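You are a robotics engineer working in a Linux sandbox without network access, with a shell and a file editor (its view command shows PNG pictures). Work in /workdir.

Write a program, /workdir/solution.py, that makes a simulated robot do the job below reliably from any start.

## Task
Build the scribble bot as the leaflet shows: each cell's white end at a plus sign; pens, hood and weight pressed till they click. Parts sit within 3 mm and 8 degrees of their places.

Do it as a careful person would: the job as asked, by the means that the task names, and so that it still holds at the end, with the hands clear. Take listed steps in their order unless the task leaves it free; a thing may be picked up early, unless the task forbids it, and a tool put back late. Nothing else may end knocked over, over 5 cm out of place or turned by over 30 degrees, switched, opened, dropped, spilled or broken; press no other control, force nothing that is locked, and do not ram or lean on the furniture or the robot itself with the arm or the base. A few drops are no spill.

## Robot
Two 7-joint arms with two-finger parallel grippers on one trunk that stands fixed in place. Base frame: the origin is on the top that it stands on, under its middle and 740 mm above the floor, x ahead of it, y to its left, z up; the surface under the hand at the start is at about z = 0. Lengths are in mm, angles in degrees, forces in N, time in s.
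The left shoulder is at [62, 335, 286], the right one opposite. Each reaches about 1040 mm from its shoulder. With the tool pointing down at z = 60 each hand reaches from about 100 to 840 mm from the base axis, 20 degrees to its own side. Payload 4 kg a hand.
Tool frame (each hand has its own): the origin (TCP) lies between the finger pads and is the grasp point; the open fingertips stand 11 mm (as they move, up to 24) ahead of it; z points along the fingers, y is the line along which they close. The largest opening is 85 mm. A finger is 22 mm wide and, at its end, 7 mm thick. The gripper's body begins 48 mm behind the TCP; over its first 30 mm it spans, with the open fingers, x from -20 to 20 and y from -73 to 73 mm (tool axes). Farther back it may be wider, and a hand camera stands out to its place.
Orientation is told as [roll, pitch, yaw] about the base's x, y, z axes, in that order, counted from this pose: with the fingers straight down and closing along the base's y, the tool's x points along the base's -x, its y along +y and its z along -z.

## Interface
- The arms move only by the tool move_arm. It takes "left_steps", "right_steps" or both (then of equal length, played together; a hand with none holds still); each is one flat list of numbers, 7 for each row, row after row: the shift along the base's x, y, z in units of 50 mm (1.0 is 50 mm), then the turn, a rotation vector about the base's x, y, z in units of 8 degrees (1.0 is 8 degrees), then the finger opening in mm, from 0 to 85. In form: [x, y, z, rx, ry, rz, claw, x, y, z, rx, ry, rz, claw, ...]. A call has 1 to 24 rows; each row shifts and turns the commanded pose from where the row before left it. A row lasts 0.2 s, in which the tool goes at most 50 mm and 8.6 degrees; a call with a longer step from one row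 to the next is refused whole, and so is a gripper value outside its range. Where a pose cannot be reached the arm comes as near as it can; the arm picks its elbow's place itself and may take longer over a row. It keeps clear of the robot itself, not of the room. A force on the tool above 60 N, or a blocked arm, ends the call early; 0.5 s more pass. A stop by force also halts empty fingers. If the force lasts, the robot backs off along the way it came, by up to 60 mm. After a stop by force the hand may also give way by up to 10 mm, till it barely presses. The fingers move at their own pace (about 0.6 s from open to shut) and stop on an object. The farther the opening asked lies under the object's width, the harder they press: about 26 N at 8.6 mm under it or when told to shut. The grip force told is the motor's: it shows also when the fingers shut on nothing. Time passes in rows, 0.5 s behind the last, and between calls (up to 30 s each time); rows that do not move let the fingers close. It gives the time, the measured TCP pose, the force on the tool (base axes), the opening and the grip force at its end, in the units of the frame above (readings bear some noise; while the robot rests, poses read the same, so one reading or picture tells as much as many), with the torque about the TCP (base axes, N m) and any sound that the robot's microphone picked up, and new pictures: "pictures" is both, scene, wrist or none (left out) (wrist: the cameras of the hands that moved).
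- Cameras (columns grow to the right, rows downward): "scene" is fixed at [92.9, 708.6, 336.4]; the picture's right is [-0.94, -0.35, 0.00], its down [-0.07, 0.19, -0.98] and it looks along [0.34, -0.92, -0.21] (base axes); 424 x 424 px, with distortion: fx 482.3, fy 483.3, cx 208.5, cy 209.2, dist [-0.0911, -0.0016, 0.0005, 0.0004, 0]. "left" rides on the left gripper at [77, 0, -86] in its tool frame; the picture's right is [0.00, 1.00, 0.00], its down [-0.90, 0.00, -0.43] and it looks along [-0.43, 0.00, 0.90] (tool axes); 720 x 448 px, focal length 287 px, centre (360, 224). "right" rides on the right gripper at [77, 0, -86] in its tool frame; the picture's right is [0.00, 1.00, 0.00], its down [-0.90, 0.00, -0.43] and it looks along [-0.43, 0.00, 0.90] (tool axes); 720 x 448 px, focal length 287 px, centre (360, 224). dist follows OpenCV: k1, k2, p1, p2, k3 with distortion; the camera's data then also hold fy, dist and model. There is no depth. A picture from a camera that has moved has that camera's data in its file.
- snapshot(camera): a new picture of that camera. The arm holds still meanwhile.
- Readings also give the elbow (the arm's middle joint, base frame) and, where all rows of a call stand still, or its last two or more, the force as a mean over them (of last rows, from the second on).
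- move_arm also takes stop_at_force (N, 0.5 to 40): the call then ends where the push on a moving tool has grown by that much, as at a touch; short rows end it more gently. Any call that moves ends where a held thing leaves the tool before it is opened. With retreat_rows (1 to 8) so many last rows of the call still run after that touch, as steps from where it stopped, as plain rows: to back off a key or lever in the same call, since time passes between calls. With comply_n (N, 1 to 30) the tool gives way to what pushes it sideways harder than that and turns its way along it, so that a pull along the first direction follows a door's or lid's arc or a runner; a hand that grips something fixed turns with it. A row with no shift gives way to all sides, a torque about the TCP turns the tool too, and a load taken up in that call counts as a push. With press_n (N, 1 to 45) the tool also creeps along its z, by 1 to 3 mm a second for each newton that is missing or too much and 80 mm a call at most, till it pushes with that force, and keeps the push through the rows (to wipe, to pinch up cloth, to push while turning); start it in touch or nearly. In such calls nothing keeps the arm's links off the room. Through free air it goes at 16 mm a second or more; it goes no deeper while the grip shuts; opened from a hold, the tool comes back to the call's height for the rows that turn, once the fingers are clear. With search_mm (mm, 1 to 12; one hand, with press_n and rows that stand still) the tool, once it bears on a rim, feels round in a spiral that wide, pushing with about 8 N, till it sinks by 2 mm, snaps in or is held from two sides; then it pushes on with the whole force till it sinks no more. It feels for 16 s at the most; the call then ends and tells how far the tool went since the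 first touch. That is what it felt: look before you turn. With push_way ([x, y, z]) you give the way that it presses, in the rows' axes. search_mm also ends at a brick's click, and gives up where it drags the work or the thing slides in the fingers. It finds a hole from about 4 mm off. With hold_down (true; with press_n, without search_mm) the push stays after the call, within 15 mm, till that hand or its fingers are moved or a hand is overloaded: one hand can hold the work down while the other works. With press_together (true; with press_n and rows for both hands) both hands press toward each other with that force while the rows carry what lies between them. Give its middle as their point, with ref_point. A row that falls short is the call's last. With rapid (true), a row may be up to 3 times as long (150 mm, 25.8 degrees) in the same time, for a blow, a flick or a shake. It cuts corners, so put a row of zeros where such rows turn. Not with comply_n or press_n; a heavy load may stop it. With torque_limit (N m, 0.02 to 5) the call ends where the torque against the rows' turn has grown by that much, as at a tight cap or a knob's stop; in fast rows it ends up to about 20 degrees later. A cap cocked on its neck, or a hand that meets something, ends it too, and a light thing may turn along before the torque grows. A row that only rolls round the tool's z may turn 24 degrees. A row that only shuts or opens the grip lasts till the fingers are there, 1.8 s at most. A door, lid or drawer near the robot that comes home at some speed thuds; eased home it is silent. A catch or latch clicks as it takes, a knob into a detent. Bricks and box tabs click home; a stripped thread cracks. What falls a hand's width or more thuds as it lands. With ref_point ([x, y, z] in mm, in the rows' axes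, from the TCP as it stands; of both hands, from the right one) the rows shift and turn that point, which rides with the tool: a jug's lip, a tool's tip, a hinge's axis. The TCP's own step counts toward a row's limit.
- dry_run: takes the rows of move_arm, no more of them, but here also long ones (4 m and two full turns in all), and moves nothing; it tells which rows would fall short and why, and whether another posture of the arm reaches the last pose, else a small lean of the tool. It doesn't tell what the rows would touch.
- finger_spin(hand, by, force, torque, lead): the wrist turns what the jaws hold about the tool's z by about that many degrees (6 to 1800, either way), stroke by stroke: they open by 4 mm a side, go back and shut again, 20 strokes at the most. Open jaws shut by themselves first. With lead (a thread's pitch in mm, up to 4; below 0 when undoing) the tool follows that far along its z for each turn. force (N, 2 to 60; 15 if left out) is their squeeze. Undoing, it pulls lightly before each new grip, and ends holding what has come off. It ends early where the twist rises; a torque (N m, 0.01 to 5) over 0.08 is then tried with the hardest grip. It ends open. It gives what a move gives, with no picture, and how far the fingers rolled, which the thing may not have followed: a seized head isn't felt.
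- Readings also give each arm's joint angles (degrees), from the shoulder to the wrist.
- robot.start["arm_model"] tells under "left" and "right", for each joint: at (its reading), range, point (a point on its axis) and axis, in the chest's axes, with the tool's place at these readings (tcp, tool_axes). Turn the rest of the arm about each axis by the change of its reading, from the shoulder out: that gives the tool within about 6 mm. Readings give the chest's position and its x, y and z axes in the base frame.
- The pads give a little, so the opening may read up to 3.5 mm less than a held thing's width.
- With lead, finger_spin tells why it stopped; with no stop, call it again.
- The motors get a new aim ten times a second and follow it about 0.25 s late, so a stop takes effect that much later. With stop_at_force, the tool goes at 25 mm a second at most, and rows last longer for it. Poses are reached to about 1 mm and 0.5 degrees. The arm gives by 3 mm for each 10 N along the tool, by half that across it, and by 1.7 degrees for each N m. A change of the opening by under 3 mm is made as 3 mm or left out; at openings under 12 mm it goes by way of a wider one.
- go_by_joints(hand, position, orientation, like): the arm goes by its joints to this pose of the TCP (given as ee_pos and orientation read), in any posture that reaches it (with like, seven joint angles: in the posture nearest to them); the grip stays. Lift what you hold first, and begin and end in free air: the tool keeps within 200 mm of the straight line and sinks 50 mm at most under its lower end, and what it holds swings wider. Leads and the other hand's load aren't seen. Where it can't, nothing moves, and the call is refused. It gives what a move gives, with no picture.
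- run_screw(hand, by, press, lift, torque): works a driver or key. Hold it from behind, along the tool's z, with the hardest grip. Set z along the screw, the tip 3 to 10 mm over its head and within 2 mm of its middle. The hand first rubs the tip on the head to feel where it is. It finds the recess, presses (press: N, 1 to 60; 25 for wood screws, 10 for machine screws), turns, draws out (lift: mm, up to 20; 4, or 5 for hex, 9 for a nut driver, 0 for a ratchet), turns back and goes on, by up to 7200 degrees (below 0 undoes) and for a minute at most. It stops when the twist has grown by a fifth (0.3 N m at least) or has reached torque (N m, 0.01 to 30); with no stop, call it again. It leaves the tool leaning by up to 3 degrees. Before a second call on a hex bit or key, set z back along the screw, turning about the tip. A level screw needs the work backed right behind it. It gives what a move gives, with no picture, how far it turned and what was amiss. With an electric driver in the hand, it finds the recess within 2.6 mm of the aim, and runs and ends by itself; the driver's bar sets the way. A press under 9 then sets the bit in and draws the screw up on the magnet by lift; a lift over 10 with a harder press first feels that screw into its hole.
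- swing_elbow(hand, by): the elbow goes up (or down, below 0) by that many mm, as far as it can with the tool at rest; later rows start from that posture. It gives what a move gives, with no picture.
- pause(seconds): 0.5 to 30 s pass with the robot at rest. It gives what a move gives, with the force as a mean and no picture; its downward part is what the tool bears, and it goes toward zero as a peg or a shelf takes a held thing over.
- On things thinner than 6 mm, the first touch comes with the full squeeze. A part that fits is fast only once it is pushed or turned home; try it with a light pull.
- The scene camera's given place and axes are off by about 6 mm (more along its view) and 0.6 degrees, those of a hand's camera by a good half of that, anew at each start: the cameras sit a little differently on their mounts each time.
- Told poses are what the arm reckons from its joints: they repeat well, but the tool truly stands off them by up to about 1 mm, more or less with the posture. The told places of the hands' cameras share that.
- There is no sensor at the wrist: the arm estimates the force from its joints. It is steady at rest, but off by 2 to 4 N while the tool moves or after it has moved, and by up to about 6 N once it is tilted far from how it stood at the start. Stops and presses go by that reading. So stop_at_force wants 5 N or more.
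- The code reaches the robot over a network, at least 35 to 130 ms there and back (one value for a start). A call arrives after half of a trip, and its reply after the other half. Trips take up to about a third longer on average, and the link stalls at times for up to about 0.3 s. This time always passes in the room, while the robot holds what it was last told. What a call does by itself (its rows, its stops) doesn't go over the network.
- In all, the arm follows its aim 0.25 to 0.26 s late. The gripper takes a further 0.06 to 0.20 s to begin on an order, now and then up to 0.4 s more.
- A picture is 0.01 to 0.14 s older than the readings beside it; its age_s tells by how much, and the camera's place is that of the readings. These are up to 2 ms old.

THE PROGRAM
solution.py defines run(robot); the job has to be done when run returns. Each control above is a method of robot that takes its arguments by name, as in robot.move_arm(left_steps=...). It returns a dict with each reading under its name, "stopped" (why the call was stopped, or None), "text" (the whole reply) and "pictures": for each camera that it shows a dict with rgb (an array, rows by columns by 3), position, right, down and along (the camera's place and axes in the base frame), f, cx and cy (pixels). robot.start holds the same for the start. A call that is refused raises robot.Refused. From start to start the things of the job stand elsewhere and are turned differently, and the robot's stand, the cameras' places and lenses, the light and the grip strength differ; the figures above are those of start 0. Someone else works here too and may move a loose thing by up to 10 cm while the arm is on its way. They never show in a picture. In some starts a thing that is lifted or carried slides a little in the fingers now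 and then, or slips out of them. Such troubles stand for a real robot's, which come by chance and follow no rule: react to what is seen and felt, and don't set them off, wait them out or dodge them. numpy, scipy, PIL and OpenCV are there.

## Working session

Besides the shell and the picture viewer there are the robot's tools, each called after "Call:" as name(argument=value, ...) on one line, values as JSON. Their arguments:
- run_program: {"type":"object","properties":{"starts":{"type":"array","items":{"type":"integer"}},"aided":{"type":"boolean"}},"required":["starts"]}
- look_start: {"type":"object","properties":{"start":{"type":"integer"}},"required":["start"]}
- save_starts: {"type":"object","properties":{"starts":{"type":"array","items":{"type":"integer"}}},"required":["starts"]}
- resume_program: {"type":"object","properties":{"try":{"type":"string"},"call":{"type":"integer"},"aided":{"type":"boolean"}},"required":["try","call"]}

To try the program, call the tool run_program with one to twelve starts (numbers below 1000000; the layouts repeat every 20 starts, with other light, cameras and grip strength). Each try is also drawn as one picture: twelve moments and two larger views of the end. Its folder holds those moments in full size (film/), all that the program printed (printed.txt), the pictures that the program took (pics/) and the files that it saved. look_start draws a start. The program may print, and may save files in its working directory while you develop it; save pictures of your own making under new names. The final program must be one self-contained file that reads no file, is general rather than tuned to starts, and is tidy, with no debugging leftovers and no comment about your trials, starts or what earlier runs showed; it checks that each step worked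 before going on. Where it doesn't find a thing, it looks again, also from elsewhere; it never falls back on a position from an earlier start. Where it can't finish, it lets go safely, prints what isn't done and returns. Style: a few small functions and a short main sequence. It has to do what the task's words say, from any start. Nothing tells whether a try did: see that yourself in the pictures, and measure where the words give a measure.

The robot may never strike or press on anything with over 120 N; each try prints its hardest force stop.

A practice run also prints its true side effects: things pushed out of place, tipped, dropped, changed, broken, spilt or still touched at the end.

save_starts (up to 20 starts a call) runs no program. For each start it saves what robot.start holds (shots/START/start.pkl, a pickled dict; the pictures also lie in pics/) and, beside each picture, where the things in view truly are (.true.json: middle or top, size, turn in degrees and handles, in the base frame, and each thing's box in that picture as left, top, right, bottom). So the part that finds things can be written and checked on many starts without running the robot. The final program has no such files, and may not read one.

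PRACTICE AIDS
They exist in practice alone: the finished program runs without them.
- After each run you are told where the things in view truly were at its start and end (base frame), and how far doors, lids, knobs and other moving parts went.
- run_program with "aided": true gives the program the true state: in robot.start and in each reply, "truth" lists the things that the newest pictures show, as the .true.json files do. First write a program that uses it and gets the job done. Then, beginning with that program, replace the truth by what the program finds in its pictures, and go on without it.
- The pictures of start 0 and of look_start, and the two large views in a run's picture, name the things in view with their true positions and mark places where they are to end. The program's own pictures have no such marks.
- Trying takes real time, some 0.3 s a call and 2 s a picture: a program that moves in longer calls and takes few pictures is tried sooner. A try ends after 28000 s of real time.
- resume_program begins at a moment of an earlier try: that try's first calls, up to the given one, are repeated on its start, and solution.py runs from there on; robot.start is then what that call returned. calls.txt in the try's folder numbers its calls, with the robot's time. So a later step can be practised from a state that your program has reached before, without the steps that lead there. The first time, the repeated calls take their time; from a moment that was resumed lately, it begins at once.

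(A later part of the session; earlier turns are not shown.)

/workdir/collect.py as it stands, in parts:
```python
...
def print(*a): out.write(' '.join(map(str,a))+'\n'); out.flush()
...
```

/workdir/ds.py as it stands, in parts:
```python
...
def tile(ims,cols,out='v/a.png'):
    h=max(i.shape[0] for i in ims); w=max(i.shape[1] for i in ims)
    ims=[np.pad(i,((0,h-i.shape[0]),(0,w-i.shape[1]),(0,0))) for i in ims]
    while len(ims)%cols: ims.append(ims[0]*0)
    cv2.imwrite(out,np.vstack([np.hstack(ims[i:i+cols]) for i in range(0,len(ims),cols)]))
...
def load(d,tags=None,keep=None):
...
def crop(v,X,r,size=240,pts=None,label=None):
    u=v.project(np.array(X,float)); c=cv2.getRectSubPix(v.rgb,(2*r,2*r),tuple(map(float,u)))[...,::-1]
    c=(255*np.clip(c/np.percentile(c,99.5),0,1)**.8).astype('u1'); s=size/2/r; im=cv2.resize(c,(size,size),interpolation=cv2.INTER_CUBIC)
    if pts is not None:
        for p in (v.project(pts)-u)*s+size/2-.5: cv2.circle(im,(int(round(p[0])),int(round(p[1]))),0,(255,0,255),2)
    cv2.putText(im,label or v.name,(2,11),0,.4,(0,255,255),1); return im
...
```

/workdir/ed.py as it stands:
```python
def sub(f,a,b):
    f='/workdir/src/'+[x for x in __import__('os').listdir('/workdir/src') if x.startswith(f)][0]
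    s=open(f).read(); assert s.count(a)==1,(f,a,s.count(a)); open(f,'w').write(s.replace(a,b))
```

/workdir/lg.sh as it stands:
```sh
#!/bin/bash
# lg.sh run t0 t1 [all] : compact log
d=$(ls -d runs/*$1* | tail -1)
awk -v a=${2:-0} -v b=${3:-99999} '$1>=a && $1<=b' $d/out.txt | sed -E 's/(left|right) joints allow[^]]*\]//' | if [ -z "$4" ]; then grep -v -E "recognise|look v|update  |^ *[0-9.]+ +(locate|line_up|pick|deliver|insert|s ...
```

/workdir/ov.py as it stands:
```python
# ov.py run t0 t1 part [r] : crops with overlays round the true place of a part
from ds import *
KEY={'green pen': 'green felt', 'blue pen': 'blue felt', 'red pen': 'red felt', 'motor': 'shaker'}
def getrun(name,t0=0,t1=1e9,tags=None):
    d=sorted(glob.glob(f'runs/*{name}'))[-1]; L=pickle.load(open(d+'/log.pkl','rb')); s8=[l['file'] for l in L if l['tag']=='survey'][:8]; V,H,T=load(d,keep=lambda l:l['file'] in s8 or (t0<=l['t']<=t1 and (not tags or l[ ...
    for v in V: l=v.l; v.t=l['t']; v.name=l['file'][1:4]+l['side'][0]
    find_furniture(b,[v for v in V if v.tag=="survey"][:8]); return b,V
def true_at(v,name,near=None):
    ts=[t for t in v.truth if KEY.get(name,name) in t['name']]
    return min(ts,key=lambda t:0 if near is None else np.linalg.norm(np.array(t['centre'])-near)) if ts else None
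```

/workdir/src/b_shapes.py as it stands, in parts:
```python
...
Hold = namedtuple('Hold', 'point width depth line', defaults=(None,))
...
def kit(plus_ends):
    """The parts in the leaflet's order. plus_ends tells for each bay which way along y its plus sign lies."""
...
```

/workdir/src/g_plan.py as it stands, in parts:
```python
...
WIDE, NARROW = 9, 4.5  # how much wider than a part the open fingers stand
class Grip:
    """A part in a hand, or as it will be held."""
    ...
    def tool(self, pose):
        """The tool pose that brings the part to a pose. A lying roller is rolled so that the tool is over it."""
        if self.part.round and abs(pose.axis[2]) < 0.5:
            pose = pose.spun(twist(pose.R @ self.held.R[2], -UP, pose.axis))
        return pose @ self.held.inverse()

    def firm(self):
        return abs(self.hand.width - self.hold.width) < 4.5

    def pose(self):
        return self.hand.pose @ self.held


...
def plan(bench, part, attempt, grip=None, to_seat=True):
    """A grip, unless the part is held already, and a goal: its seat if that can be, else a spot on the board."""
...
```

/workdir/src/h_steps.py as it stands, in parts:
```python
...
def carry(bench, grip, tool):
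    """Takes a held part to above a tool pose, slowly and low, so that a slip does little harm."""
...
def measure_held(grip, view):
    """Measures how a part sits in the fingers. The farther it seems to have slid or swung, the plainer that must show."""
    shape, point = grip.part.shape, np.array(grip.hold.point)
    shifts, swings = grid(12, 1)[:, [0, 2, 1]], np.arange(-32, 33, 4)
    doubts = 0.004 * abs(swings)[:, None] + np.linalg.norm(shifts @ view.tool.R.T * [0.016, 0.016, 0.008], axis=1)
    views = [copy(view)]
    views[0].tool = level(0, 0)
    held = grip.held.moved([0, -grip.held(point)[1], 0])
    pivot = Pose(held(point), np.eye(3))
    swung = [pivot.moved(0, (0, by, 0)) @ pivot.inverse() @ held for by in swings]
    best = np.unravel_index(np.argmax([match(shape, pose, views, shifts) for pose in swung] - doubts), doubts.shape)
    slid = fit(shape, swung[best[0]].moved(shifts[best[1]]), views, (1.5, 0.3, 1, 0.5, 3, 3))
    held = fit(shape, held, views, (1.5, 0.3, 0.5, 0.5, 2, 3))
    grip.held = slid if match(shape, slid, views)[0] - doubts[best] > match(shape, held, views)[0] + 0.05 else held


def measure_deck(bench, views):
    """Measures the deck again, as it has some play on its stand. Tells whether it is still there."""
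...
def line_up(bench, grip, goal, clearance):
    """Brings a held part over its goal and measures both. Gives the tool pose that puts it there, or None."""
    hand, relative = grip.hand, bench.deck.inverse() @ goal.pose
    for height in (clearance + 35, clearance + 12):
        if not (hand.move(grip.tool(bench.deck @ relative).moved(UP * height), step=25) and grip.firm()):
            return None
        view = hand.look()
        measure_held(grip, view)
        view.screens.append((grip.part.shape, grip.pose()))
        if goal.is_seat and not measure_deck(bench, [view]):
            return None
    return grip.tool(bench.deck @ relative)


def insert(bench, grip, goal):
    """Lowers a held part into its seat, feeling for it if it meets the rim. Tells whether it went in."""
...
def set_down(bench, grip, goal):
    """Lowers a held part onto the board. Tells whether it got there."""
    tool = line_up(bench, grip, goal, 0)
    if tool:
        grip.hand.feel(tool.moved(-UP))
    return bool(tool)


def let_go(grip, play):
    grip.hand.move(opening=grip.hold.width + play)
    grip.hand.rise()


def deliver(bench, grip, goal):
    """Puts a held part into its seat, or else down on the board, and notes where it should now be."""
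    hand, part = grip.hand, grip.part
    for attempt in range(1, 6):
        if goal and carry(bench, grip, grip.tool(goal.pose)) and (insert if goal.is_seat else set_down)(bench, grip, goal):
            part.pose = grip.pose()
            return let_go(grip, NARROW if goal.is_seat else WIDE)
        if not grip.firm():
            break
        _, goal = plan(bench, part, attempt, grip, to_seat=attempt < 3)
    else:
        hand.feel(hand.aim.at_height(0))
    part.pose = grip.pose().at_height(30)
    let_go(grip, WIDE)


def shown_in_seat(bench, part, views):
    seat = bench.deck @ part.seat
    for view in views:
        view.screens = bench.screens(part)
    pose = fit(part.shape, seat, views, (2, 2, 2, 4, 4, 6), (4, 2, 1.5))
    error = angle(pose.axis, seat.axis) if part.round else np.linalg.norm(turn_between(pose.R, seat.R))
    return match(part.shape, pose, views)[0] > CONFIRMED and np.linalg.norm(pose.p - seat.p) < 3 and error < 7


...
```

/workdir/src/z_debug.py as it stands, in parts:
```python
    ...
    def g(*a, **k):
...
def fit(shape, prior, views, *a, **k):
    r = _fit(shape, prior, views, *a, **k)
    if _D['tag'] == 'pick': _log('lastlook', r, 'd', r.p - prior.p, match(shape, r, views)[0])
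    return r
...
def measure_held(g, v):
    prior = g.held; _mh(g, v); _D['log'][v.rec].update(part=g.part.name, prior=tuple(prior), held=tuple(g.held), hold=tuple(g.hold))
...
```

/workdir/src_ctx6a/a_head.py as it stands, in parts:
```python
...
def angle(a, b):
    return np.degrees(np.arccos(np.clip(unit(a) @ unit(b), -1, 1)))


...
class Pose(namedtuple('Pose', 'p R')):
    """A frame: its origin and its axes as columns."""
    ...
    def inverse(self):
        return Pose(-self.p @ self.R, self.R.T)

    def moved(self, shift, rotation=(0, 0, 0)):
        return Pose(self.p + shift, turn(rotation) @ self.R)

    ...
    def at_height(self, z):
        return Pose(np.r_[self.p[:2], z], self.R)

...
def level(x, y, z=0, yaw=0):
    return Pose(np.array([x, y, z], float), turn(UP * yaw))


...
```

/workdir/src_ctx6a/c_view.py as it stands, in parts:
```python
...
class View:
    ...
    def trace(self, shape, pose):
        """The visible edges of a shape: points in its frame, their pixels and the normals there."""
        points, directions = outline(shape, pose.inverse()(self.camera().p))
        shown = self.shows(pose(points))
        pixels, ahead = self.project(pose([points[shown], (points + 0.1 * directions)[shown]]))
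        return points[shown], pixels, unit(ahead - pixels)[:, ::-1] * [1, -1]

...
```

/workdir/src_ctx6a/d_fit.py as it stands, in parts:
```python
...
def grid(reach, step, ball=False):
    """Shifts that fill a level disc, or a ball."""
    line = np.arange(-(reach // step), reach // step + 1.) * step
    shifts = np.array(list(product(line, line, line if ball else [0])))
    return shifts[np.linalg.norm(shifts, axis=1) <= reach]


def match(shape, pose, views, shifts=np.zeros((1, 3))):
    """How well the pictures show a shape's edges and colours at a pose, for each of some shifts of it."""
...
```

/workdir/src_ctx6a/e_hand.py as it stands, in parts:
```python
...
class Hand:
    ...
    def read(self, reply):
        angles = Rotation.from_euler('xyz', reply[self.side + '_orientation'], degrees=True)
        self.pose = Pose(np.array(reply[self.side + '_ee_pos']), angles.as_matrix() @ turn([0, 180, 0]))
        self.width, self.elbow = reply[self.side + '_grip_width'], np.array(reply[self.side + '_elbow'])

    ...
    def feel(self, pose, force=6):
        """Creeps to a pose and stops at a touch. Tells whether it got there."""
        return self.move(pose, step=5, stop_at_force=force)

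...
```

Call:
run_program(starts=[76,77,14,15,5,10], aided=true)

```text
start 76: the program ran to its end; ended at 2031 s after 1071 calls; force stops 0; side effects: none; picture: runs/025_start76/film.png
truly, at the start (base frame, mm): round cell middle [225.0, 305.0, 19.0], turned -90.0 degrees; round cell middle [162.0, 289.0, 19.0], turned -125.0 degrees; shaker motor middle [269.0, 162.0, 41.0], turned 77.0 degrees; red felt pen middle [335.0, 315.0, 57.0], turned -90.0 degrees; blue felt pen middle [335.0, 260.0, 57.0], turned -90.0 degrees; green felt pen middle [335.0, 205.0, 57.0], turned -90.0 degrees; motor hood middle [364.0, -286.0, 23.0], turned -53.0 degrees; wobble weight middle [195.0, 28.0, 18.0], turned 120.0 degrees; bot deck middle [280.0, 43.0, 71.0], turned -90.0 degrees; bot leaflet middle [555.0, 83.0, 133.0], turned -93.0 degrees; blue project board middle [280.0, 50.0, 31.0], turned -90.0 degrees; green club t-shirt middle [569.0, 460.0, 35.0], its own corners (two of the hem, then the upper outer ends) [[488.0, 465.0, 2.0], [564.0, 483.0, 1.0], [585.0, 362.0, 1.0], [508.0, 533.0, 3.0]], the middle of its top edge [661.0, 408.0, 2.0], 17% lying open
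truly, at the end (base frame, mm): round cell middle [264.0, 83.0, 69.0], turned -89.0 degrees; round cell middle [296.0, 83.0, 69.0], turned 91.0 degrees; red felt pen middle [232.0, 98.0, 59.0], turned 66.0 degrees; blue felt pen middle [328.0, 99.0, 59.0], turned 71.0 degrees; green felt pen middle [281.0, -12.0, 59.0], turned 94.0 degrees; motor hood middle [281.0, 28.0, 93.0], turned -58.0 degrees; wobble weight middle [281.0, 19.0, 118.0], turned -90.0 degrees; bot deck middle [281.0, 43.0, 71.0], turned -89.0 degrees; blue club t-shirt middle [570.0, -362.0, 37.0], its own corners (two of the hem, then the upper outer ends) [[582.0, -430.0, 2.0], [552.0, -385.0, 2.0], [560.0, -252.0, 1.0], [633.0, -376.0, 5.0]], the middle of its top edge [577.0, -325.0, 56.0], 17% lying open; blue project board middle [280.0, 50.0, 31.0], turned -90.0 degrees; bot leaflet middle [555.0, 83.0, 133.0], turned -93.0 degrees
The scribble bot is built.
t=2031 cpu=200 views=140 wall=196 Dc pick:cell@501 Dc swl swl Dg swl swl swl swl swl swl 1255:heard: thud swl swl Dr 1687:reach swr swr swr Dw

start 77: the program ran to its end; ended at 2435 s after 1209 calls; force stops 0; side effects: none; picture: runs/025_start77/film.png
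truly, at the start (base frame, mm): round cell middle [196.0, 214.0, 19.0], turned 111.0 degrees; round cell middle [187.0, 131.0, 19.0], turned 178.0 degrees; shaker motor middle [382.0, 53.0, 41.0], turned 42.0 degrees; red felt pen middle [335.0, 215.0, 57.0], turned -90.0 degrees; blue felt pen middle [335.0, 160.0, 57.0], turned -90.0 degrees; green felt pen middle [335.0, 105.0, 57.0], turned -90.0 degrees; motor hood middle [185.0, -222.0, 29.0], turned 18.0 degrees; wobble weight middle [446.0, -297.0, 7.0], turned 93.0 degrees; bot leaflet middle [550.0, -50.0, 133.0], turned -90.0 degrees; bot deck middle [280.0, -57.0, 71.0], turned -90.0 degrees; green club t-shirt middle [569.0, 360.0, 35.0], its own corners (two of the hem, then the upper outer ends) [[488.0, 365.0, 2.0], [564.0, 383.0, 1.0], [585.0, 262.0, 1.0], [508.0, 433.0, 3.0]], the middle of its top edge [660.0, 308.0, 2.0], 17% lying open; blue project board middle [280.0, -50.0, 31.0], turned -90.0 degrees; blue club t-shirt middle [570.0, -462.0, 37.0], its own corners (two of the hem, then the upper outer ends) [[583.0, -529.0, 2.0], [552.0, -485.0, 2.0], [561.0, -352.0, 1.0], [634.0, -476.0, 5.0]], the middle of its top edge [577.0, -425.0, 56.0], 17% lying open
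truly, at the end (base frame, mm): round cell middle [297.0, -19.0, 69.0], turned 90.0 degrees; round cell middle [264.0, -18.0, 69.0], turned -90.0 degrees; red felt pen middle [232.0, -2.0, 59.0], turned -127.0 degrees; blue felt pen middle [328.0, -2.0, 59.0], turned 150.0 degrees; green felt pen middle [280.0, -112.0, 59.0], turned 151.0 degrees; motor hood middle [280.0, -72.0, 93.0], turned -132.0 degrees; wobble weight middle [280.0, -81.0, 118.0], turned -90.0 degrees; bot deck middle [280.0, -57.0, 71.0], turned -90.0 degrees; green club t-shirt middle [569.0, 360.0, 35.0], its own corners (two of the hem, then the upper outer ends) [[488.0, 365.0, 2.0], [564.0, 383.0, 1.0], [585.0, 262.0, 1.0], [508.0, 433.0, 3.0]], the middle of its top edge [660.0, 308.0, 2.0], 17% lying open; blue project board middle [280.0, -50.0, 31.0], turned -90.0 degrees; bot leaflet middle [550.0, -50.0, 133.0], turned -90.0 degrees
The scribble bot is built.
t=2434 cpu=324 views=158 wall=181 Dc Dc swl swl Dg swl Dr 1866:reach swr swr swr Dw swl 2183:reach

start 14: the program ran to its end; ended at 2304 s after 1155 calls; force stops 0; side effects: none; picture: runs/025_start14/film.png
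truly, at the start (base frame, mm): round cell middle [373.0, 220.0, 19.0], turned -109.0 degrees; round cell middle [309.0, 197.0, 19.0], turned -86.0 degrees; shaker motor middle [260.0, -186.0, 41.0], turned 62.0 degrees; red felt pen middle [335.0, 215.0, 57.0], turned -90.0 degrees; blue felt pen middle [335.0, 160.0, 57.0], turned -90.0 degrees; green felt pen middle [335.0, 105.0, 57.0], turned -90.0 degrees; motor hood middle [150.0, -267.0, 29.0], turned 82.0 degrees; wobble weight middle [205.0, -2.0, 18.0], turned 119.0 degrees; bot leaflet middle [550.0, -56.0, 133.0], turned -90.0 degrees; bot deck middle [280.0, -57.0, 71.0], turned -90.0 degrees; blue club t-shirt middle [570.0, -462.0, 37.0], its own corners (two of the hem, then the upper outer ends) [[583.0, -529.0, 2.0], [552.0, -485.0, 2.0], [561.0, -352.0, 1.0], [634.0, -476.0, 5.0]], the middle of its top edge [577.0, -425.0, 56.0], 17% lying open; blue project board middle [280.0, -50.0, 31.0], turned -90.0 degrees
truly, at the end (base frame, mm): round cell middle [263.0, -19.0, 69.0], turned -89.0 degrees; round cell middle [296.0, -18.0, 69.0], turned 91.0 degrees; shaker motor middle [281.0, -73.0, 91.0], turned -66.0 degrees; red felt pen middle [232.0, -3.0, 59.0], turned 137.0 degrees; blue felt pen middle [328.0, -2.0, 59.0], turned -88.0 degrees; green felt pen middle [281.0, -112.0, 59.0], turned -175.0 degrees; motor hood middle [280.0, -73.0, 93.0], turned 34.0 degrees; wobble weight middle [281.0, -82.0, 118.0], turned -89.0 degrees; bot deck middle [280.0, -57.0, 71.0], turned -89.0 degrees; green club t-shirt middle [569.0, 360.0, 35.0], its own corners (two of the hem, then the upper outer ends) [[488.0, 365.0, 2.0], [564.0, 383.0, 1.0], [585.0, 262.0, 1.0], [508.0, 433.0, 3.0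]], the middle of its top edge [660.0, 308.0, 2.0], 17% lying open; blue project board middle [280.0, -50.0, 31.0], turned -90.0 degrees; bot leaflet middle [550.0, -56.0, 133.0], turned -90.0 degrees
The scribble bot is built.
t=2304 cpu=349 views=147 wall=231 Dc swl swl Dc swr pick:hood@1053 1056:reach Dh Dg pick:green pen@1375 swl swl swl 1473:reach Dr refused swl Dw

start 15: the program ran to its end; ended at 2364 s after 1250 calls; force stops 0; side effects: none; picture: runs/025_start15/film.png
truly, at the start (base frame, mm): round cell middle [92.0, 41.0, 7.0], turned -57.0 degrees; round cell middle [199.0, 4.0, 19.0], turned 57.0 degrees; shaker motor middle [309.0, -251.0, 41.0], turned 62.0 degrees; red felt pen middle [385.0, 165.0, 57.0], turned -90.0 degrees; blue felt pen middle [385.0, 110.0, 57.0], turned -90.0 degrees; green felt pen middle [385.0, 55.0, 57.0], turned -90.0 degrees; motor hood middle [441.0, -368.0, 29.0], turned 132.0 degrees; wobble weight middle [267.0, -356.0, 18.0], turned 55.0 degrees; bot leaflet middle [594.0, -49.0, 133.0], turned -90.0 degrees; blue club t-shirt middle [620.0, -512.0, 37.0], its own corners (two of the hem, then the upper outer ends) [[633.0, -579.0, 2.0], [602.0, -535.0, 2.0], [611.0, -402.0, 1.0], [684.0, -526.0, 5.0]], the middle of its top edge [627.0, -475.0, 56.0], 17% lying open; bot deck middle [330.0, -107.0, 71.0], turned -90.0 degrees; blue project board middle [330.0, -100.0, 31.0], turned -90.0 degrees
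truly, at the end (base frame, mm): round cell middle [314.0, -67.0, 69.0], turned -90.0 degrees; round cell middle [347.0, -67.0, 69.0], turned 90.0 degrees; red felt pen middle [282.0, -52.0, 59.0], turned -48.0 degrees; blue felt pen middle [378.0, -52.0, 59.0], turned -90.0 degrees; green felt pen middle [330.0, -162.0, 59.0], turned -5.0 degrees; motor hood middle [330.0, -122.0, 93.0], turned -62.0 degrees; wobble weight middle [331.0, -130.0, 118.0], turned -89.0 degrees; bot deck middle [330.0, -107.0, 71.0], turned -90.0 degrees; blue project board middle [330.0, -100.0, 31.0], turned -90.0 degrees; green club t-shirt middle [619.0, 310.0, 35.0], its own corners (two of the hem, then the upper outer ends) [[538.0, 315.0, 2.0], [614.0, 333.0, 1.0], [635.0, 212.0, 1.0], [558.0, 383.0, 3.0]], the middle of its top edge [711.0, 258.0, 2.0], 17% lying open; bot leaflet middle [594.0, -49.0, 133.0], turned -90.0 degrees
The scribble bot is built.
t=2364 cpu=332 views=172 wall=342 Dc Dc swr Dg Dr pick:red pen@1683 pick:red pen@1767 swl swl Dw

start 5: the program ran to its end; ended at 3211 s after 1688 calls; force stops 0; side effects: none; picture: runs/025_start5/film.png
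truly, at the start (base frame, mm): round cell middle [153.0, 282.0, 19.0], turned -74.0 degrees; round cell middle [151.0, 182.0, 19.0], turned 24.0 degrees; shaker motor middle [395.0, 84.0, 41.0], turned -68.0 degrees; red felt pen middle [335.0, 315.0, 57.0], turned -90.0 degrees; blue felt pen middle [335.0, 260.0, 57.0], turned -90.0 degrees; green felt pen middle [335.0, 205.0, 57.0], turned -90.0 degrees; motor hood middle [418.0, -214.0, 29.0], turned 45.0 degrees; wobble weight middle [224.0, -43.0, 18.0], turned 31.0 degrees; bot deck middle [280.0, 43.0, 71.0], turned -90.0 degrees; bot leaflet middle [557.0, 63.0, 133.0], turned -93.0 degrees; green club t-shirt middle [569.0, 460.0, 35.0], its own corners (two of the hem, then the upper outer ends) [[488.0, 465.0, 2.0], [564.0, 483.0, 1.0], [585.0, 362.0, 1.0], [508.0, 533.0, 3.0]], the middle of its top edge [661.0, 408.0, 2.0], 17% lying open; blue project board middle [280.0, 50.0, 31.0], turned -90.0 degrees
truly, at the end (base frame, mm): round cell middle [264.0, 82.0, 69.0], turned -90.0 degrees; round cell middle [295.0, 83.0, 69.0], turned 90.0 degrees; shaker motor middle [280.0, 29.0, 91.0], turned -148.0 degrees; red felt pen middle [232.0, 98.0, 59.0], turned -134.0 degrees; blue felt pen middle [328.0, 98.0, 59.0], turned -165.0 degrees; green felt pen middle [280.0, -12.0, 59.0], turned 105.0 degrees; motor hood middle [280.0, 28.0, 93.0], turned -164.0 degrees; wobble weight middle [280.0, 19.0, 118.0], turned -89.0 degrees; bot deck middle [280.0, 43.0, 71.0], turned -90.0 degrees; green club t-shirt middle [569.0, 460.0, 35.0], its own corners (two of the hem, then the upper outer ends) [[488.0, 465.0, 2.0], [564.0, 483.0, 1.0], [585.0, 362.0, 1.0], [508.0, 533.0, 3.0]], the middle of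 its top edge [661.0, 408.0, 2.0], 17% lying open; blue project board middle [280.0, 50.0, 31.0], turned -90.0 degrees; bot leaflet middle [557.0, 63.0, 133.0], turned -93.0 degrees
The scribble bot is built.
t=3211 cpu=467 views=233 wall=172 249:left the insert:cell@261 in_seat:cell@311 523:left the set_down:cell@531 swr swr Dg 1300:left the insert:green pen@1301 in_seat:green pen@1351 1623:left the 1829:heard: thud swr Dr 2271:reach swr swr swr 2514:left the insert:weight@2516 in_seat:weight@2558 pick:weight@2836 in_seat:weight@3063

start 10: the program ran to its end; ended at 2433 s after 1264 calls; force stops 0; side effects: none; picture: runs/025_start10/film.png
truly, at the start (base frame, mm): round cell middle [421.0, 275.0, 19.0], turned 104.0 degrees; round cell middle [257.0, 187.0, 19.0], turned 47.0 degrees; shaker motor middle [427.0, -116.0, 41.0], turned 76.0 degrees; red felt pen middle [385.0, 265.0, 57.0], turned -90.0 degrees; blue felt pen middle [385.0, 210.0, 57.0], turned -90.0 degrees; green felt pen middle [385.0, 155.0, 57.0], turned -90.0 degrees; motor hood middle [339.0, -273.0, 29.0], turned -99.0 degrees; wobble weight middle [164.0, -160.0, 7.0], turned 105.0 degrees; bot deck middle [330.0, -7.0, 71.0], turned -90.0 degrees; bot leaflet middle [604.0, 45.0, 133.0], turned -89.0 degrees; blue project board middle [330.0, 0.0, 31.0], turned -90.0 degrees; green club t-shirt middle [619.0, 410.0, 35.0], its own corners (two of the hem, then the upper outer ends) [[538.0, 415.0, 2.0], [614.0, 433.0, 1.0], [635.0, 312.0, 1.0], [558.0, 483.0, 3.0]], the middle of its top edge [711.0, 358.0, 2.0], 17% lying open
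truly, at the end (base frame, mm): round cell middle [313.0, 33.0, 69.0], turned -90.0 degrees; round cell middle [345.0, 33.0, 69.0], turned 90.0 degrees; red felt pen middle [282.0, 48.0, 59.0], turned 49.0 degrees; blue felt pen middle [378.0, 48.0, 59.0], turned 136.0 degrees; green felt pen middle [330.0, -62.0, 59.0], turned 92.0 degrees; motor hood middle [330.0, -22.0, 93.0], turned -144.0 degrees; wobble weight middle [330.0, -30.0, 118.0], turned -90.0 degrees; bot deck middle [330.0, -7.0, 71.0], turned -90.0 degrees; blue project board middle [330.0, 0.0, 31.0], turned -90.0 degrees; green club t-shirt middle [619.0, 410.0, 35.0], its own corners (two of the hem, then the upper outer ends) [[538.0, 415.0, 2.0], [614.0, 433.0, 1.0], [635.0, 312.0, 1.0], [558.0, 483.0, 3.0]], the middle of its top edge [711.0, 358.0, 2.0], 17% lying open; bot leaflet middle [604.0, 45.0, 133.0], turned -89.0 degrees
The scribble bot is built.
t=2433 cpu=327 views=171 wall=202 Dc Dc Dg swl in_seat:green pen@1412 1607:reach Dr 2056:reach 2271:reach 2272:reach swr
```

```bash
cd /workdir; grep -h -B1 -A1 REFUSED runs/025_start14/out.txt | cut -c1-260; W=175 ./lg.sh 025_start5 2490 3200 | grep -v measure_deck | head -52
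```

```text
1874.5    #951 m l [219.1 128.4 260.1] F [ 2.2  3.6 -4. ] w 14.10  
1874.5    REFUSED go_by_joints it found no way there; nothing moved
1874.5   carry -> False  (0.1s)
2500.8 lastlook <[223.6 -43.6 18. ] ax[0 0 100] hx31> d [-0.1 -0.3 0. ] 1.00
2503.8 #1346 m r [215.6 -47.7 37.3] F [-1. 0.9 -2.6] w 22.40 stop_at_force: 8 
2504.7 pick -> True 
2513.5 #1351 m r [268.6 98.9 160.5] F [1.5 -0.5 -4.5] w 0.00 stopped in row 5 (right hand): the held thing left the tool; the commanded pose is now the measured one
2513.5 carry -> False 
2515.7 carry -> True 
2516.4 insert -> False 
2518.5 deliver  
2540.0 shown_in_seat -> False weight d[0.4 -0.6 -0.5] rot[-1.5 1.3 0.4] m-0.03 TRUTH[247.0, 91.0, 74.0] yaw-103.0 tilt46 err[33.6 -73.2 43.5] 
2557.6 shown_in_seat -> False weight d[-0.3 -0.1 0.9] rot[-2.6 7.7 -2.9] m0.03 TRUTH[247.0, 91.0, 74.0] yaw-103.0 tilt46 err[32.9 -72.7 44.9] 
2557.6 in_seat -> False 
2592.9 update -> True weight <[250.3 102.7 65.7] ax[-99 2 12] hx88> TRUTH[247.0, 91.0, 74.0] yaw-103.0 tilt46 err[3.3 11.7 -8.3] 
2642.3 update -> False weight None 
2741.9 update -> True weight <[248.6 91.3 70.8] ax[-19 -2 98] hx-119> TRUTH[247.0, 91.0, 74.0] yaw-103.0 tilt46 err[1.6 0.3 -3.2] 
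2793.6 update -> True weight <[247.5 90.8 68.5] ax[0 0 100] hx-91> TRUTH[247.0, 91.0, 74.0] yaw-103.0 tilt46 err[0.5 -0.2 -5.5] 
2793.6 plan -> [G(left weight w31.5 held<[-7. 0.3 19.1] ax[0 0 -100] hx-90>) Goal(board 0 <[221.7 -114.1 18. ] ax[0 0 100] hx120>)] 
2835.6 lastlook <[247.9 90.2 68.5] ax[0 0 100] hx-91> d [0.4 0.4 -0. ] 0.32
2835.6 pick -> False 
2862.3 update -> True weight <[246. 89.1 69.9] ax[100 0 0] hx-90> TRUTH[247.0, 91.0, 74.0] yaw-103.0 tilt46 err[-1. -1.9 -4.1] 
2862.3 plan -> [G(left weight w31.5 held<[7. -0.3 21.3] ax[100 0 0] hx90>) Goal(board 193 <[229.7 -170.1 19.4] ax[0 100 0] hx-0>)] 
2900.2 lastlook <[247.3 92.8 69.9] ax[100 6 0] hx-86> d [0.3 -0.3 -0. ] 0.51
2903.0 #1517 m l [239.8 92.2 91.1] F [-0.5 -2.3 -0.7] w 40.30 stop_at_force: 8 
2904.0 pick -> True 
2909.6 carry -> True 
2912.1 measure_held  <[6.9 0.3 21.1] ax[100 -3 2] hx88> m0.46 TRUTH[230.0, -170.0, 59.0] yaw-16.0 tilt43 err[0.4 -1.2 -4. ] 
2914.1 measure_held  <[6.6 0.2 21. ] ax[100 -3 2] hx88> m0.52 TRUTH[230.0, -170.0, 36.0] yaw-17.0 tilt42 err[-0.6 -0.7 -4.3] 
2915.5 #1529 m l [228.9 -177.3 41. ] F [-0.2 0.2 2.8] w 34.10 stop_at_force: 6 
2915.5 set_down -> True 
2918.9 deliver  
2967.5 update -> True weight <[224.1 -171.7 18. ] ax[0 0 100] hx-24> TRUTH[224.0, -172.0, 18.0] yaw-24.0 tilt0 err[0.1 0.3 0. ] 
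2967.5 plan -> [G(left weight w13.5 held<[-9. 0. 20.] ax[0 0 -100] hx180>) Goal(seat 0 <[280.2 18.4 118. ] ax[0 0 100] hx-90>)] 
2988.7 lastlook <[223.9 -171.3 18. ] ax[0 0 100] hx-25> d [-0.2 0.5 0. ] 0.97
2991.7 #1563 m l [215.7 -167.4 37.7] F [-2.1 -2.5 0. ] w 22.40 stop_at_force: 8 
2992.8 pick -> True 
3007.1 carry -> True 
3008.9 measure_held  <[-9.7 0.1 19.8] ax[0 0 -100] hx-180> m0.77 TRUTH[279.0, 17.0, 161.0] yaw-98.0 tilt4 err[1.4 0.7 0.2] 
3010.9 measure_held  <[-9.7 0.1 19.9] ax[-1 0 -100] hx-180> m0.78 TRUTH[279.0, 19.0, 137.0] yaw-97.0 tilt4 err[1.1 0.1 0.7] 
3013.5 #1582 m l [280.5 28.4 139. ] F [0.1 -2.5 0.5] w 14.00 stop_at_force: 6 TOUCH
3014.8 #1583 m l [280.7 28.6 138.8] F [-1.4 -1.2 7.6] w 14.00 press_n: 8 
3014.8 insert -> True 
3017.3 deliver  
3044.3 shown_in_seat -> False weight d[-0.9 0.3 1. ] rot[0.8 -0.2 -7. ] m0.97 TRUTH[279.0, 19.0, 119.0] yaw-97.0 tilt0 err[0.4 0.6 -0. ] 
3063.1 shown_in_seat -> False weight d[-1.3 0.4 1.3] rot[-0.4 -1.2 -7.1] m0.88 TRUTH[279.0, 19.0, 119.0] yaw-97.0 tilt0 err[-0. 0.7 0.3] 
3063.1 in_seat -> False 
3102.1 update -> True weight <[279. 19.1 119.1] ax[0 0 100] hx-92> TRUTH[279.0, 19.0, 119.0] yaw-97.0 tilt0 err[-0. 0.1 0.1] 
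3102.1 plan -> [G(right weight w13.5 held<[9. 0. 20.] ax[0 0 -100] hx0>) Goal(seat 0 <[280.3 19.3 118. ] ax[0 0 100] hx-90>)] 
3130.6 lastlook <[279.6 19.7 119.1] ax[0 0 100] hx-97> d [0.6 -0.5 0. ] 0.85
3133.5 #1638 m r [280.1 28.5 138.7] F [2.1 1.1 -5.5] w 22.40 stop_at_force: 8 
3134.4 pick -> True 
3136.2 carry -> True 
3137.9 measure_held  <[9. -0.1 19.6] ax[1 0 -100] hx-1> m0.67 TRUTH[280.0, 19.0, 161.0] yaw-89.0 tilt0 err[0.2 0.6 -0.1] 
3140.0 measure_held  <[9.2 -0.1 19.2] ax[1 0 -100] hx-1> m0.69 TRUTH[280.0, 19.0, 139.0] yaw-89.0 tilt0 err[-0.3 0.4 -0.1] 
```

```bash
cd /workdir; W=175 ./lg.sh 025_start10 1340 1470 | grep -v measure_deck | head -20;  W=175 ./lg.sh 025_start15 1640 1830 | head -20; grep -h "out of reach" runs/025*/out.txt | sed -E 's/ +/ /g' | cut -c1-50,110-200
```

```text
1347.6 carry -> True 
1349.9 measure_held  <[-15.1 0.5 40.5] ax[72 -1 -69] hx-91> m0.48 TRUTH[321.0, -27.0, 164.0] yaw-61.0 tilt53 err[10.3 -34.4 -9.2] 
1352.0 measure_held  <[-15.8 0.2 40.6] ax[73 -1 -69] hx-90> m0.59 TRUTH[322.0, -28.0, 142.0] yaw-62.0 tilt54 err[9.6 -34.9 -10.3] 
1355.8 #730 m r [336.6 -80.6 120.8] F [0.6 -0.9 2. ] w 13.70 stop_at_force: 6 TOUCH
1357.1 #731 m r [336.9 -79.9 116.3] F [0.6 -1. 3.1] w 13.70 press_n: 8 
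1362.2 #732 m r [336.6 -80.1 95.8] F [-0.1 -2.4 3.7] w 13.70 press_n: 10, search_mm: 4 the right tool went since the first touch: [-0.3, -0.1, -18.7] | stopped in row 4 (right
1362.2 insert -> True 
1365.0 deliver  
1383.8 shown_in_seat -> False green pen d[-0.2 0. -0.3] rot[1.6 0.2 -0. ] m0.23 TRUTH[175.0, -154.0, 15.0] yaw-136.0 tilt73 err[156.5 91.9 43.7] 
1412.5 shown_in_seat -> False green pen d[0.2 0. 0.6] rot[-0.8 -0.3 -0. ] m0.19 TRUTH[175.0, -154.0, 15.0] yaw-136.0 tilt73 err[156.9 91.9 44.6] 
1412.5 in_seat -> False 
1439.5 update -> True green pen <[176.8 -226.1 29.2] ax[-33 78 -53] hx-171> TRUTH[175.0, -154.0, 15.0] yaw-136.0 tilt73 err[1.8 -72.1 14.2] 
1656.8 update -> True red pen <[346. 72.6 20. ] ax[0 100 0] hx180> TRUTH[350.0, 133.0, 20.0] yaw-2.0 tilt87 err[-4. -60.4 0. ] 
1656.8 plan -> [G(left red pen w12 held<[-6. -0. 20.8] ax[-100 0 0] hx90>) Goal(board 182 <[271.5 -251.9 20. ] ax[-50 87 0] hx-150>)] 
1683.4 lastlook <[346.6 77.3 20. ] ax[3 100 0] hx178> d [-0.4 0.7 -0. ] 0.44
1683.4 pick -> False 
1728.1 update -> True red pen <[345.9 72.6 20. ] ax[0 100 0] hx180> TRUTH[350.0, 133.0, 20.0] yaw-2.0 tilt87 err[-4.1 -60.4 -0. ] 
1728.1 plan -> [G(left red pen w12 held<[3. -0. 20.] ax[100 0 0] hx-90>) Goal(board 184 <[271.5 -251.9 20. ] ax[100 0 0] hx90>)] 
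1763.7 lastlook <[346.4 72. 20. ] ax[1 100 0] hx180> d [-0.5 0.4 0. ] 0.54
1766.7 #934 m l [346.8 69. 67.7] F [1.1 -1.3 0. ] w 15.90 stop_at_force: 8 TOUCH
1766.7 pick -> False 
1805.1 update -> True red pen <[349.6 132.8 20. ] ax[-4 -100 0] hx-2> TRUTH[350.0, 133.0, 20.0] yaw-2.0 tilt87 err[-0.4 -0.2 -0. ] 
1606.8 #837 m l [ 296.3 -246.7 358.4] F [ 0.3 -2.8the arm can: row 3 (row 3: joint 6 at its end (1 is at the shoulder); short by 22.0 mm and 
2056.4 #1072 m l [ 291.2 -239.5 369.4] F [ 0.9 -0. the arm can: row 3 (row 3: joint 6 at its end (1 is at the shoulder); short by 11.0 mm and
2271.1 #1166 m l [ 163.3 -146. 191.5] F [-1. -2. 1e arm can: row 2 (row 2: the arm would meet the other arm; short by 4.0 mm and 2.0 degrees)
2272.0 #1167 m l [ 162.9 -146.2 191.3] F [-1.1 -1. the arm can: row 1 (row 1: the arm would meet the other arm; short by 34.0 mm and 0.0 degr
1055.6 #512 m l [ 149. -263.1 352.7] F [-0.7 1.7 2e arm can: row 3 (row 3: the arm would meet the other arm; short by 28.0 mm and 0.0 degrees
1473.1 #738 m l [ 258.3 -285.9 333.9] F [ 0.4 0. -he arm can: row 2 (row 2: the arm would meet the other arm; short by 5.0 mm and 0.0 degrees
2271.2 #1219 m r [293.5 286.2 336. ] F [ 0.9 1. -4e arm can: row 2 (row 2: the arm would meet the other arm; short by 4.0 mm and 0.0 degrees)
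1687.2 #881 m l [ 269.2 -169.1 370. ] F [ 1.6 -1.9the arm can: row 3 (row 3: joint 6 at its end (1 is at the shoulder); short by 10.0 mm and 
1865.7 #937 m l [ 221.7 -274.2 317.9] F [-0.3 1. -he arm can: row 2 (row 2: the arm would meet the other arm; short by 23.0 mm and 0.0 degree
2183.4 #1088 m l [ 229.8 -265.9 326.2] F [ 0.1 -0.s the arm can: row 2 (row 2: the arm would meet the other arm; short by 13.0 mm and 0.0 deg
```

```bash
cd /workdir; python3 - <<'E'
from ed import sub
s=open('/workdir/src/h_steps.py').read()
a=s.index('def deliver'); b=s.index('def shown_in_seat')
s=s[:a]+'''def deliver(bench, grip, goal):
    """Puts a held part into its seat, or else down on the board, and notes where it should now be."""
    hand, part, placed = grip.hand, grip.part, False
    try:
        for attempt in range(1, 6):
            if goal and carry(bench, grip, grip.tool(goal.pose)):
                placed = insert(bench, grip, goal) if goal.is_seat else set_down(bench, grip, goal)
            if placed or not grip.firm():
                break
            _, goal = plan(bench, part, attempt, grip, to_seat=attempt < 4)
    finally:
        if not placed and grip.firm():
            hand.feel(hand.aim.at_height(0))
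        part.pose = grip.pose() if placed else grip.pose().at_height(30)
        let_go(grip, NARROW if placed and goal.is_seat else WIDE)


'''+s[b:]
open('/workdir/src/h_steps.py','w').write(s)
sub('h',"and error < 7","and error < (7 if part.round else 5)")
sub('h','''    shifts, swings = grid(12, 1)[:, [0, 2, 1]], np.arange(-32, 33, 4)
    doubts = 0.004 * abs(swings)[:, None] + np.linalg.norm(shifts @ view.tool.R.T * [0.016, 0.016, 0.008], axis=1)
''','''    shifts, swings = grid(12, 1)[:, [0, 2, 1]], np.arange(-92, 93, 4)
    doubts = np.add.outer(np.minimum(0.004 * abs(swings), 0.16),
                          np.linalg.norm(shifts @ view.tool.R.T * [0.016, 0.016, 0.008], axis=1))
''')
sub('h','''    """Brings a held part over its goal and measures both. Gives the tool pose that puts it there, or None."""
    hand, relative = grip.hand, bench.deck.inverse() @ goal.pose
''','''    """Brings a held part over its goal and measures both. Gives the tool pose that puts it there, or None."""
    hand, relative, planned = grip.hand, bench.deck.inverse() @ goal.pose, grip.tool(goal.pose)
''')
sub('h','''        if goal.is_seat and not measure_deck(bench, [view]):
            return None
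''','''        if angle(grip.tool(goal.pose).axis, planned.axis) > 15 or goal.is_seat and not measure_deck(bench, [view]):
            return None
''')
E
cat t26.py
```

```text
# random resting places: which cannot be gripped?
from t12 import *
b=world(1); rng=np.random.default_rng(1); rel0=None
for p in b.parts: p.pose=None
rel=b.relief(); img=np.dstack([np.clip(rel.plain*3,0,255).astype('u1')]*3)
for idx,col in ((0,(0,255,255)),(2,(255,128,0)),(3,(255,0,255)),(4,(0,255,0)),(7,(0,0,255))):
    p=b.parts[idx]; n=bad=sh=0
    while n<400:
        R=turn(UP*rng.uniform(0,360))@turn([rng.choice([t for t in p.tilts if t%90==0 and (t==90 or idx in(2,3,7))]),0,0])
        xy=[rng.uniform(100,580),rng.uniform(-420,420)]; g=float(rel.heights(np.array([[*xy,0]]))[0])
        if g not in (0,12): continue
        pose=Pose(np.r_[xy,g+lowest(p.shape,R)],R); pts=np.vstack([pose(hull(d)) for d in p.shape.drums]); h=rel.heights(pts)
        if (h>pts[:,2]+.5).any(): continue
        n+=1
        if not next(grips(b,p,pose,rel),None):
            p.pose=pose; ok=next(shoves(b,p),None); p.pose=None; sh+=bool(ok)
            if ok: continue
            bad+=1; a=pose([[0,0,-20],[0,0,20]] if p.round else [[-10,0,0],[10,0,0]])[:,:2]+rel.ORIGIN; cv2.line(img,*map(tuple,a.astype(int).tolist()),col,3)
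    print(p.name,bad,sh,n)
cv2.imwrite('v/a.png',cv2.rotate(img[250:1250,100:850],cv2.ROTATE_90_COUNTERCLOCKWISE)[:,::-1])
```

```bash
cd /workdir; cat > t41.py <<'E'
from ov import *
n=0; T0=time.time(); tt=0
for d in sorted(glob.glob('runs/02[345]_*')):
    V,H,T=load(d,keep=lambda l:'part' in l); P={p.name:p for p in kit((1,-1))}
    for v in V:
        l=v.l; p=P[l['part']]; g=Grip(v.hand,p,Hold(*l['hold']),Pose(*l['prior']),9); t0=time.time(); measure_held(g,v); tt+=time.time()-t0; n+=1
        old=Pose(*l['held']); dp=np.linalg.norm(old.p-g.held.p); da=angle(old.axis,g.held.axis)
        if dp>1 or da>3:
            t=true_at(v,p.name,(v.tool@old).p); e=lambda h:np.linalg.norm((v.tool@h).p+((v.tool@h).axis*4.4 if p.name=='motor' else 0)-t['centre'])
            print(d[5:],l['t'],p.name,f'dp{dp:.1f} da{da:.0f} err old {e(old):.1f} new {e(g.held):.1f}' if t else '',flush=True)
print(n,tt/n)
E
timeout 570 python3 t41.py
```

```text
025_start5 2912.1 weight dp4.3 da63 err old 4.2 new 0.5
025_start76 1473.6 blue pen dp13.0 da6 err old 2.8 new 14.7
492 0.18655451623404898
```

```bash
cd /workdir; cat > t42.py <<'E'
from ov import *
ims=[]
for d,t0 in (('runs/025_start76',1473.6),('runs/025_start10',1349.9),('runs/025_start10',1352.0)):
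    V,H,T=load(d,keep=lambda l:'part' in l and abs(l['t']-t0)<.2); P={p.name:p for p in kit((1,-1))}
    v=V[0]; l=v.l; p=P[l['part']]; g=Grip(v.hand,p,Hold(*l['hold']),Pose(*l['prior']),9); measure_held(g,v)
    t=true_at(v,p.name); print(l['prior'][0],l['held'][0],g.held.p,g.held.axis,'true',v.tool.inverse()(t['centre']),match(p.shape,v.tool@g.held,[v]),match(p.shape,v.tool@Pose(*l['held']),[v]))
    pose=v.tool@g.held; ims.append(crop(v,v.tool([0,0,35]),110,400,pose(v.trace(p.shape,pose)[0])))
tile(ims,3)
E
python3 t42.py
```

```text
[ 0.52  0.13 45.38] [-2.45 -0.7  58.08] [ 0.8  -0.71 45.49] [-0.    0.03 -1.  ] true [-0.63 -1.29 60.09] [0.5] [0.72]
[-15.24   0.12  40.46] [-15.11   0.46  40.55] [-15.11   0.46  40.55] [ 0.72 -0.01 -0.69] true [16.77 -0.1  59.48] [0.48] [0.48]
[-15.11   0.46  40.55] [-15.8    0.16  40.61] [-15.8    0.16  40.61] [ 0.73 -0.01 -0.69] true [16.76  0.04 59.53] [0.59] [0.59]
```

View /workdir/v/a.png

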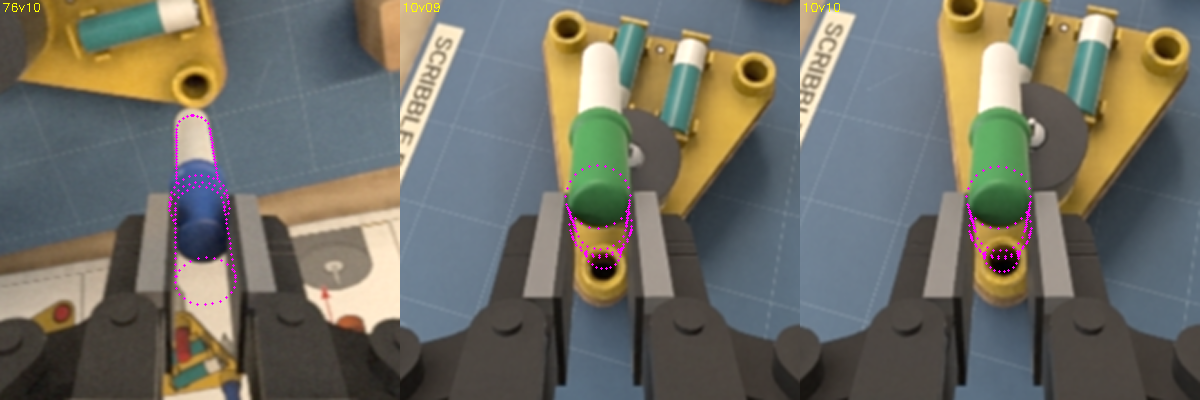

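```bash
cd /workdir; cat > t43.py <<'E'
from ov import *
OUT=[]
for d in sorted(glob.glob('runs/02[2345]_*')+glob.glob('runs/01[89]_*')):
    try: V,H,T=load(d,keep=lambda l:'part' in l)
    except Exception as e: continue
    P={p.name:p for p in kit((1,-1))}
    for v in V:
        l=v.l; p=P[l['part']]; shape=p.shape; point=np.array(l['hold'][0]); held=Pose(*l['prior']); t=true_at(v,p.name,(v.tool@held).p)
        if not t: continue
        e=lambda h:(v.tool@h).p+((v.tool@h).axis*4.4 if p.name=='motor' else 0)-t['centre']
        shifts, swings = grid(17, 1)[:, [0, 2, 1]], np.arange(-92, 93, 4)
        slide=np.linalg.norm(shifts @ v.tool.R.T * [2, 2, 1], axis=1)
        views=[copy(v)]; views[0].tool=level(0,0)
        held = held.moved([0, -held(point)[1], 0]); pivot = Pose(held(point), np.eye(3))
        swung = [pivot.moved(0, (0, by, 0)) @ pivot.inverse() @ held for by in swings]
        M=np.array([match(shape, pose, views, shifts) for pose in swung]); C={}
        for a in (0,.002,.004):
          for cap in (.08,.16,1):
            for b in (.002,.004,.008):
                k=np.unravel_index(np.argmax(M-np.add.outer(np.minimum(a*abs(swings),cap),b*slide)),M.shape); C.setdefault(k,[]).append((a,cap,b))
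        c=[]
        for k,ps in C.items():
            f=fit(shape, swung[k[0]].moved(shifts[k[1]]), views, (1.5, 0.3, 1, 0.5, 3, 3)); c.append((ps,abs(swings[k[0]]),slide[k[1]],match(shape,f,views)[0],e(f)))
        h=fit(shape, held, views, (1.5, 0.3, 0.5, 0.5, 2, 3))
        OUT.append((d[5:],l['t'],p.name,match(shape,h,views)[0],e(h),c))
pickle.dump(OUT,open('held.pkl','wb')); print(len(OUT))
E
timeout 578 python3 t43.py
```

```text
865
```

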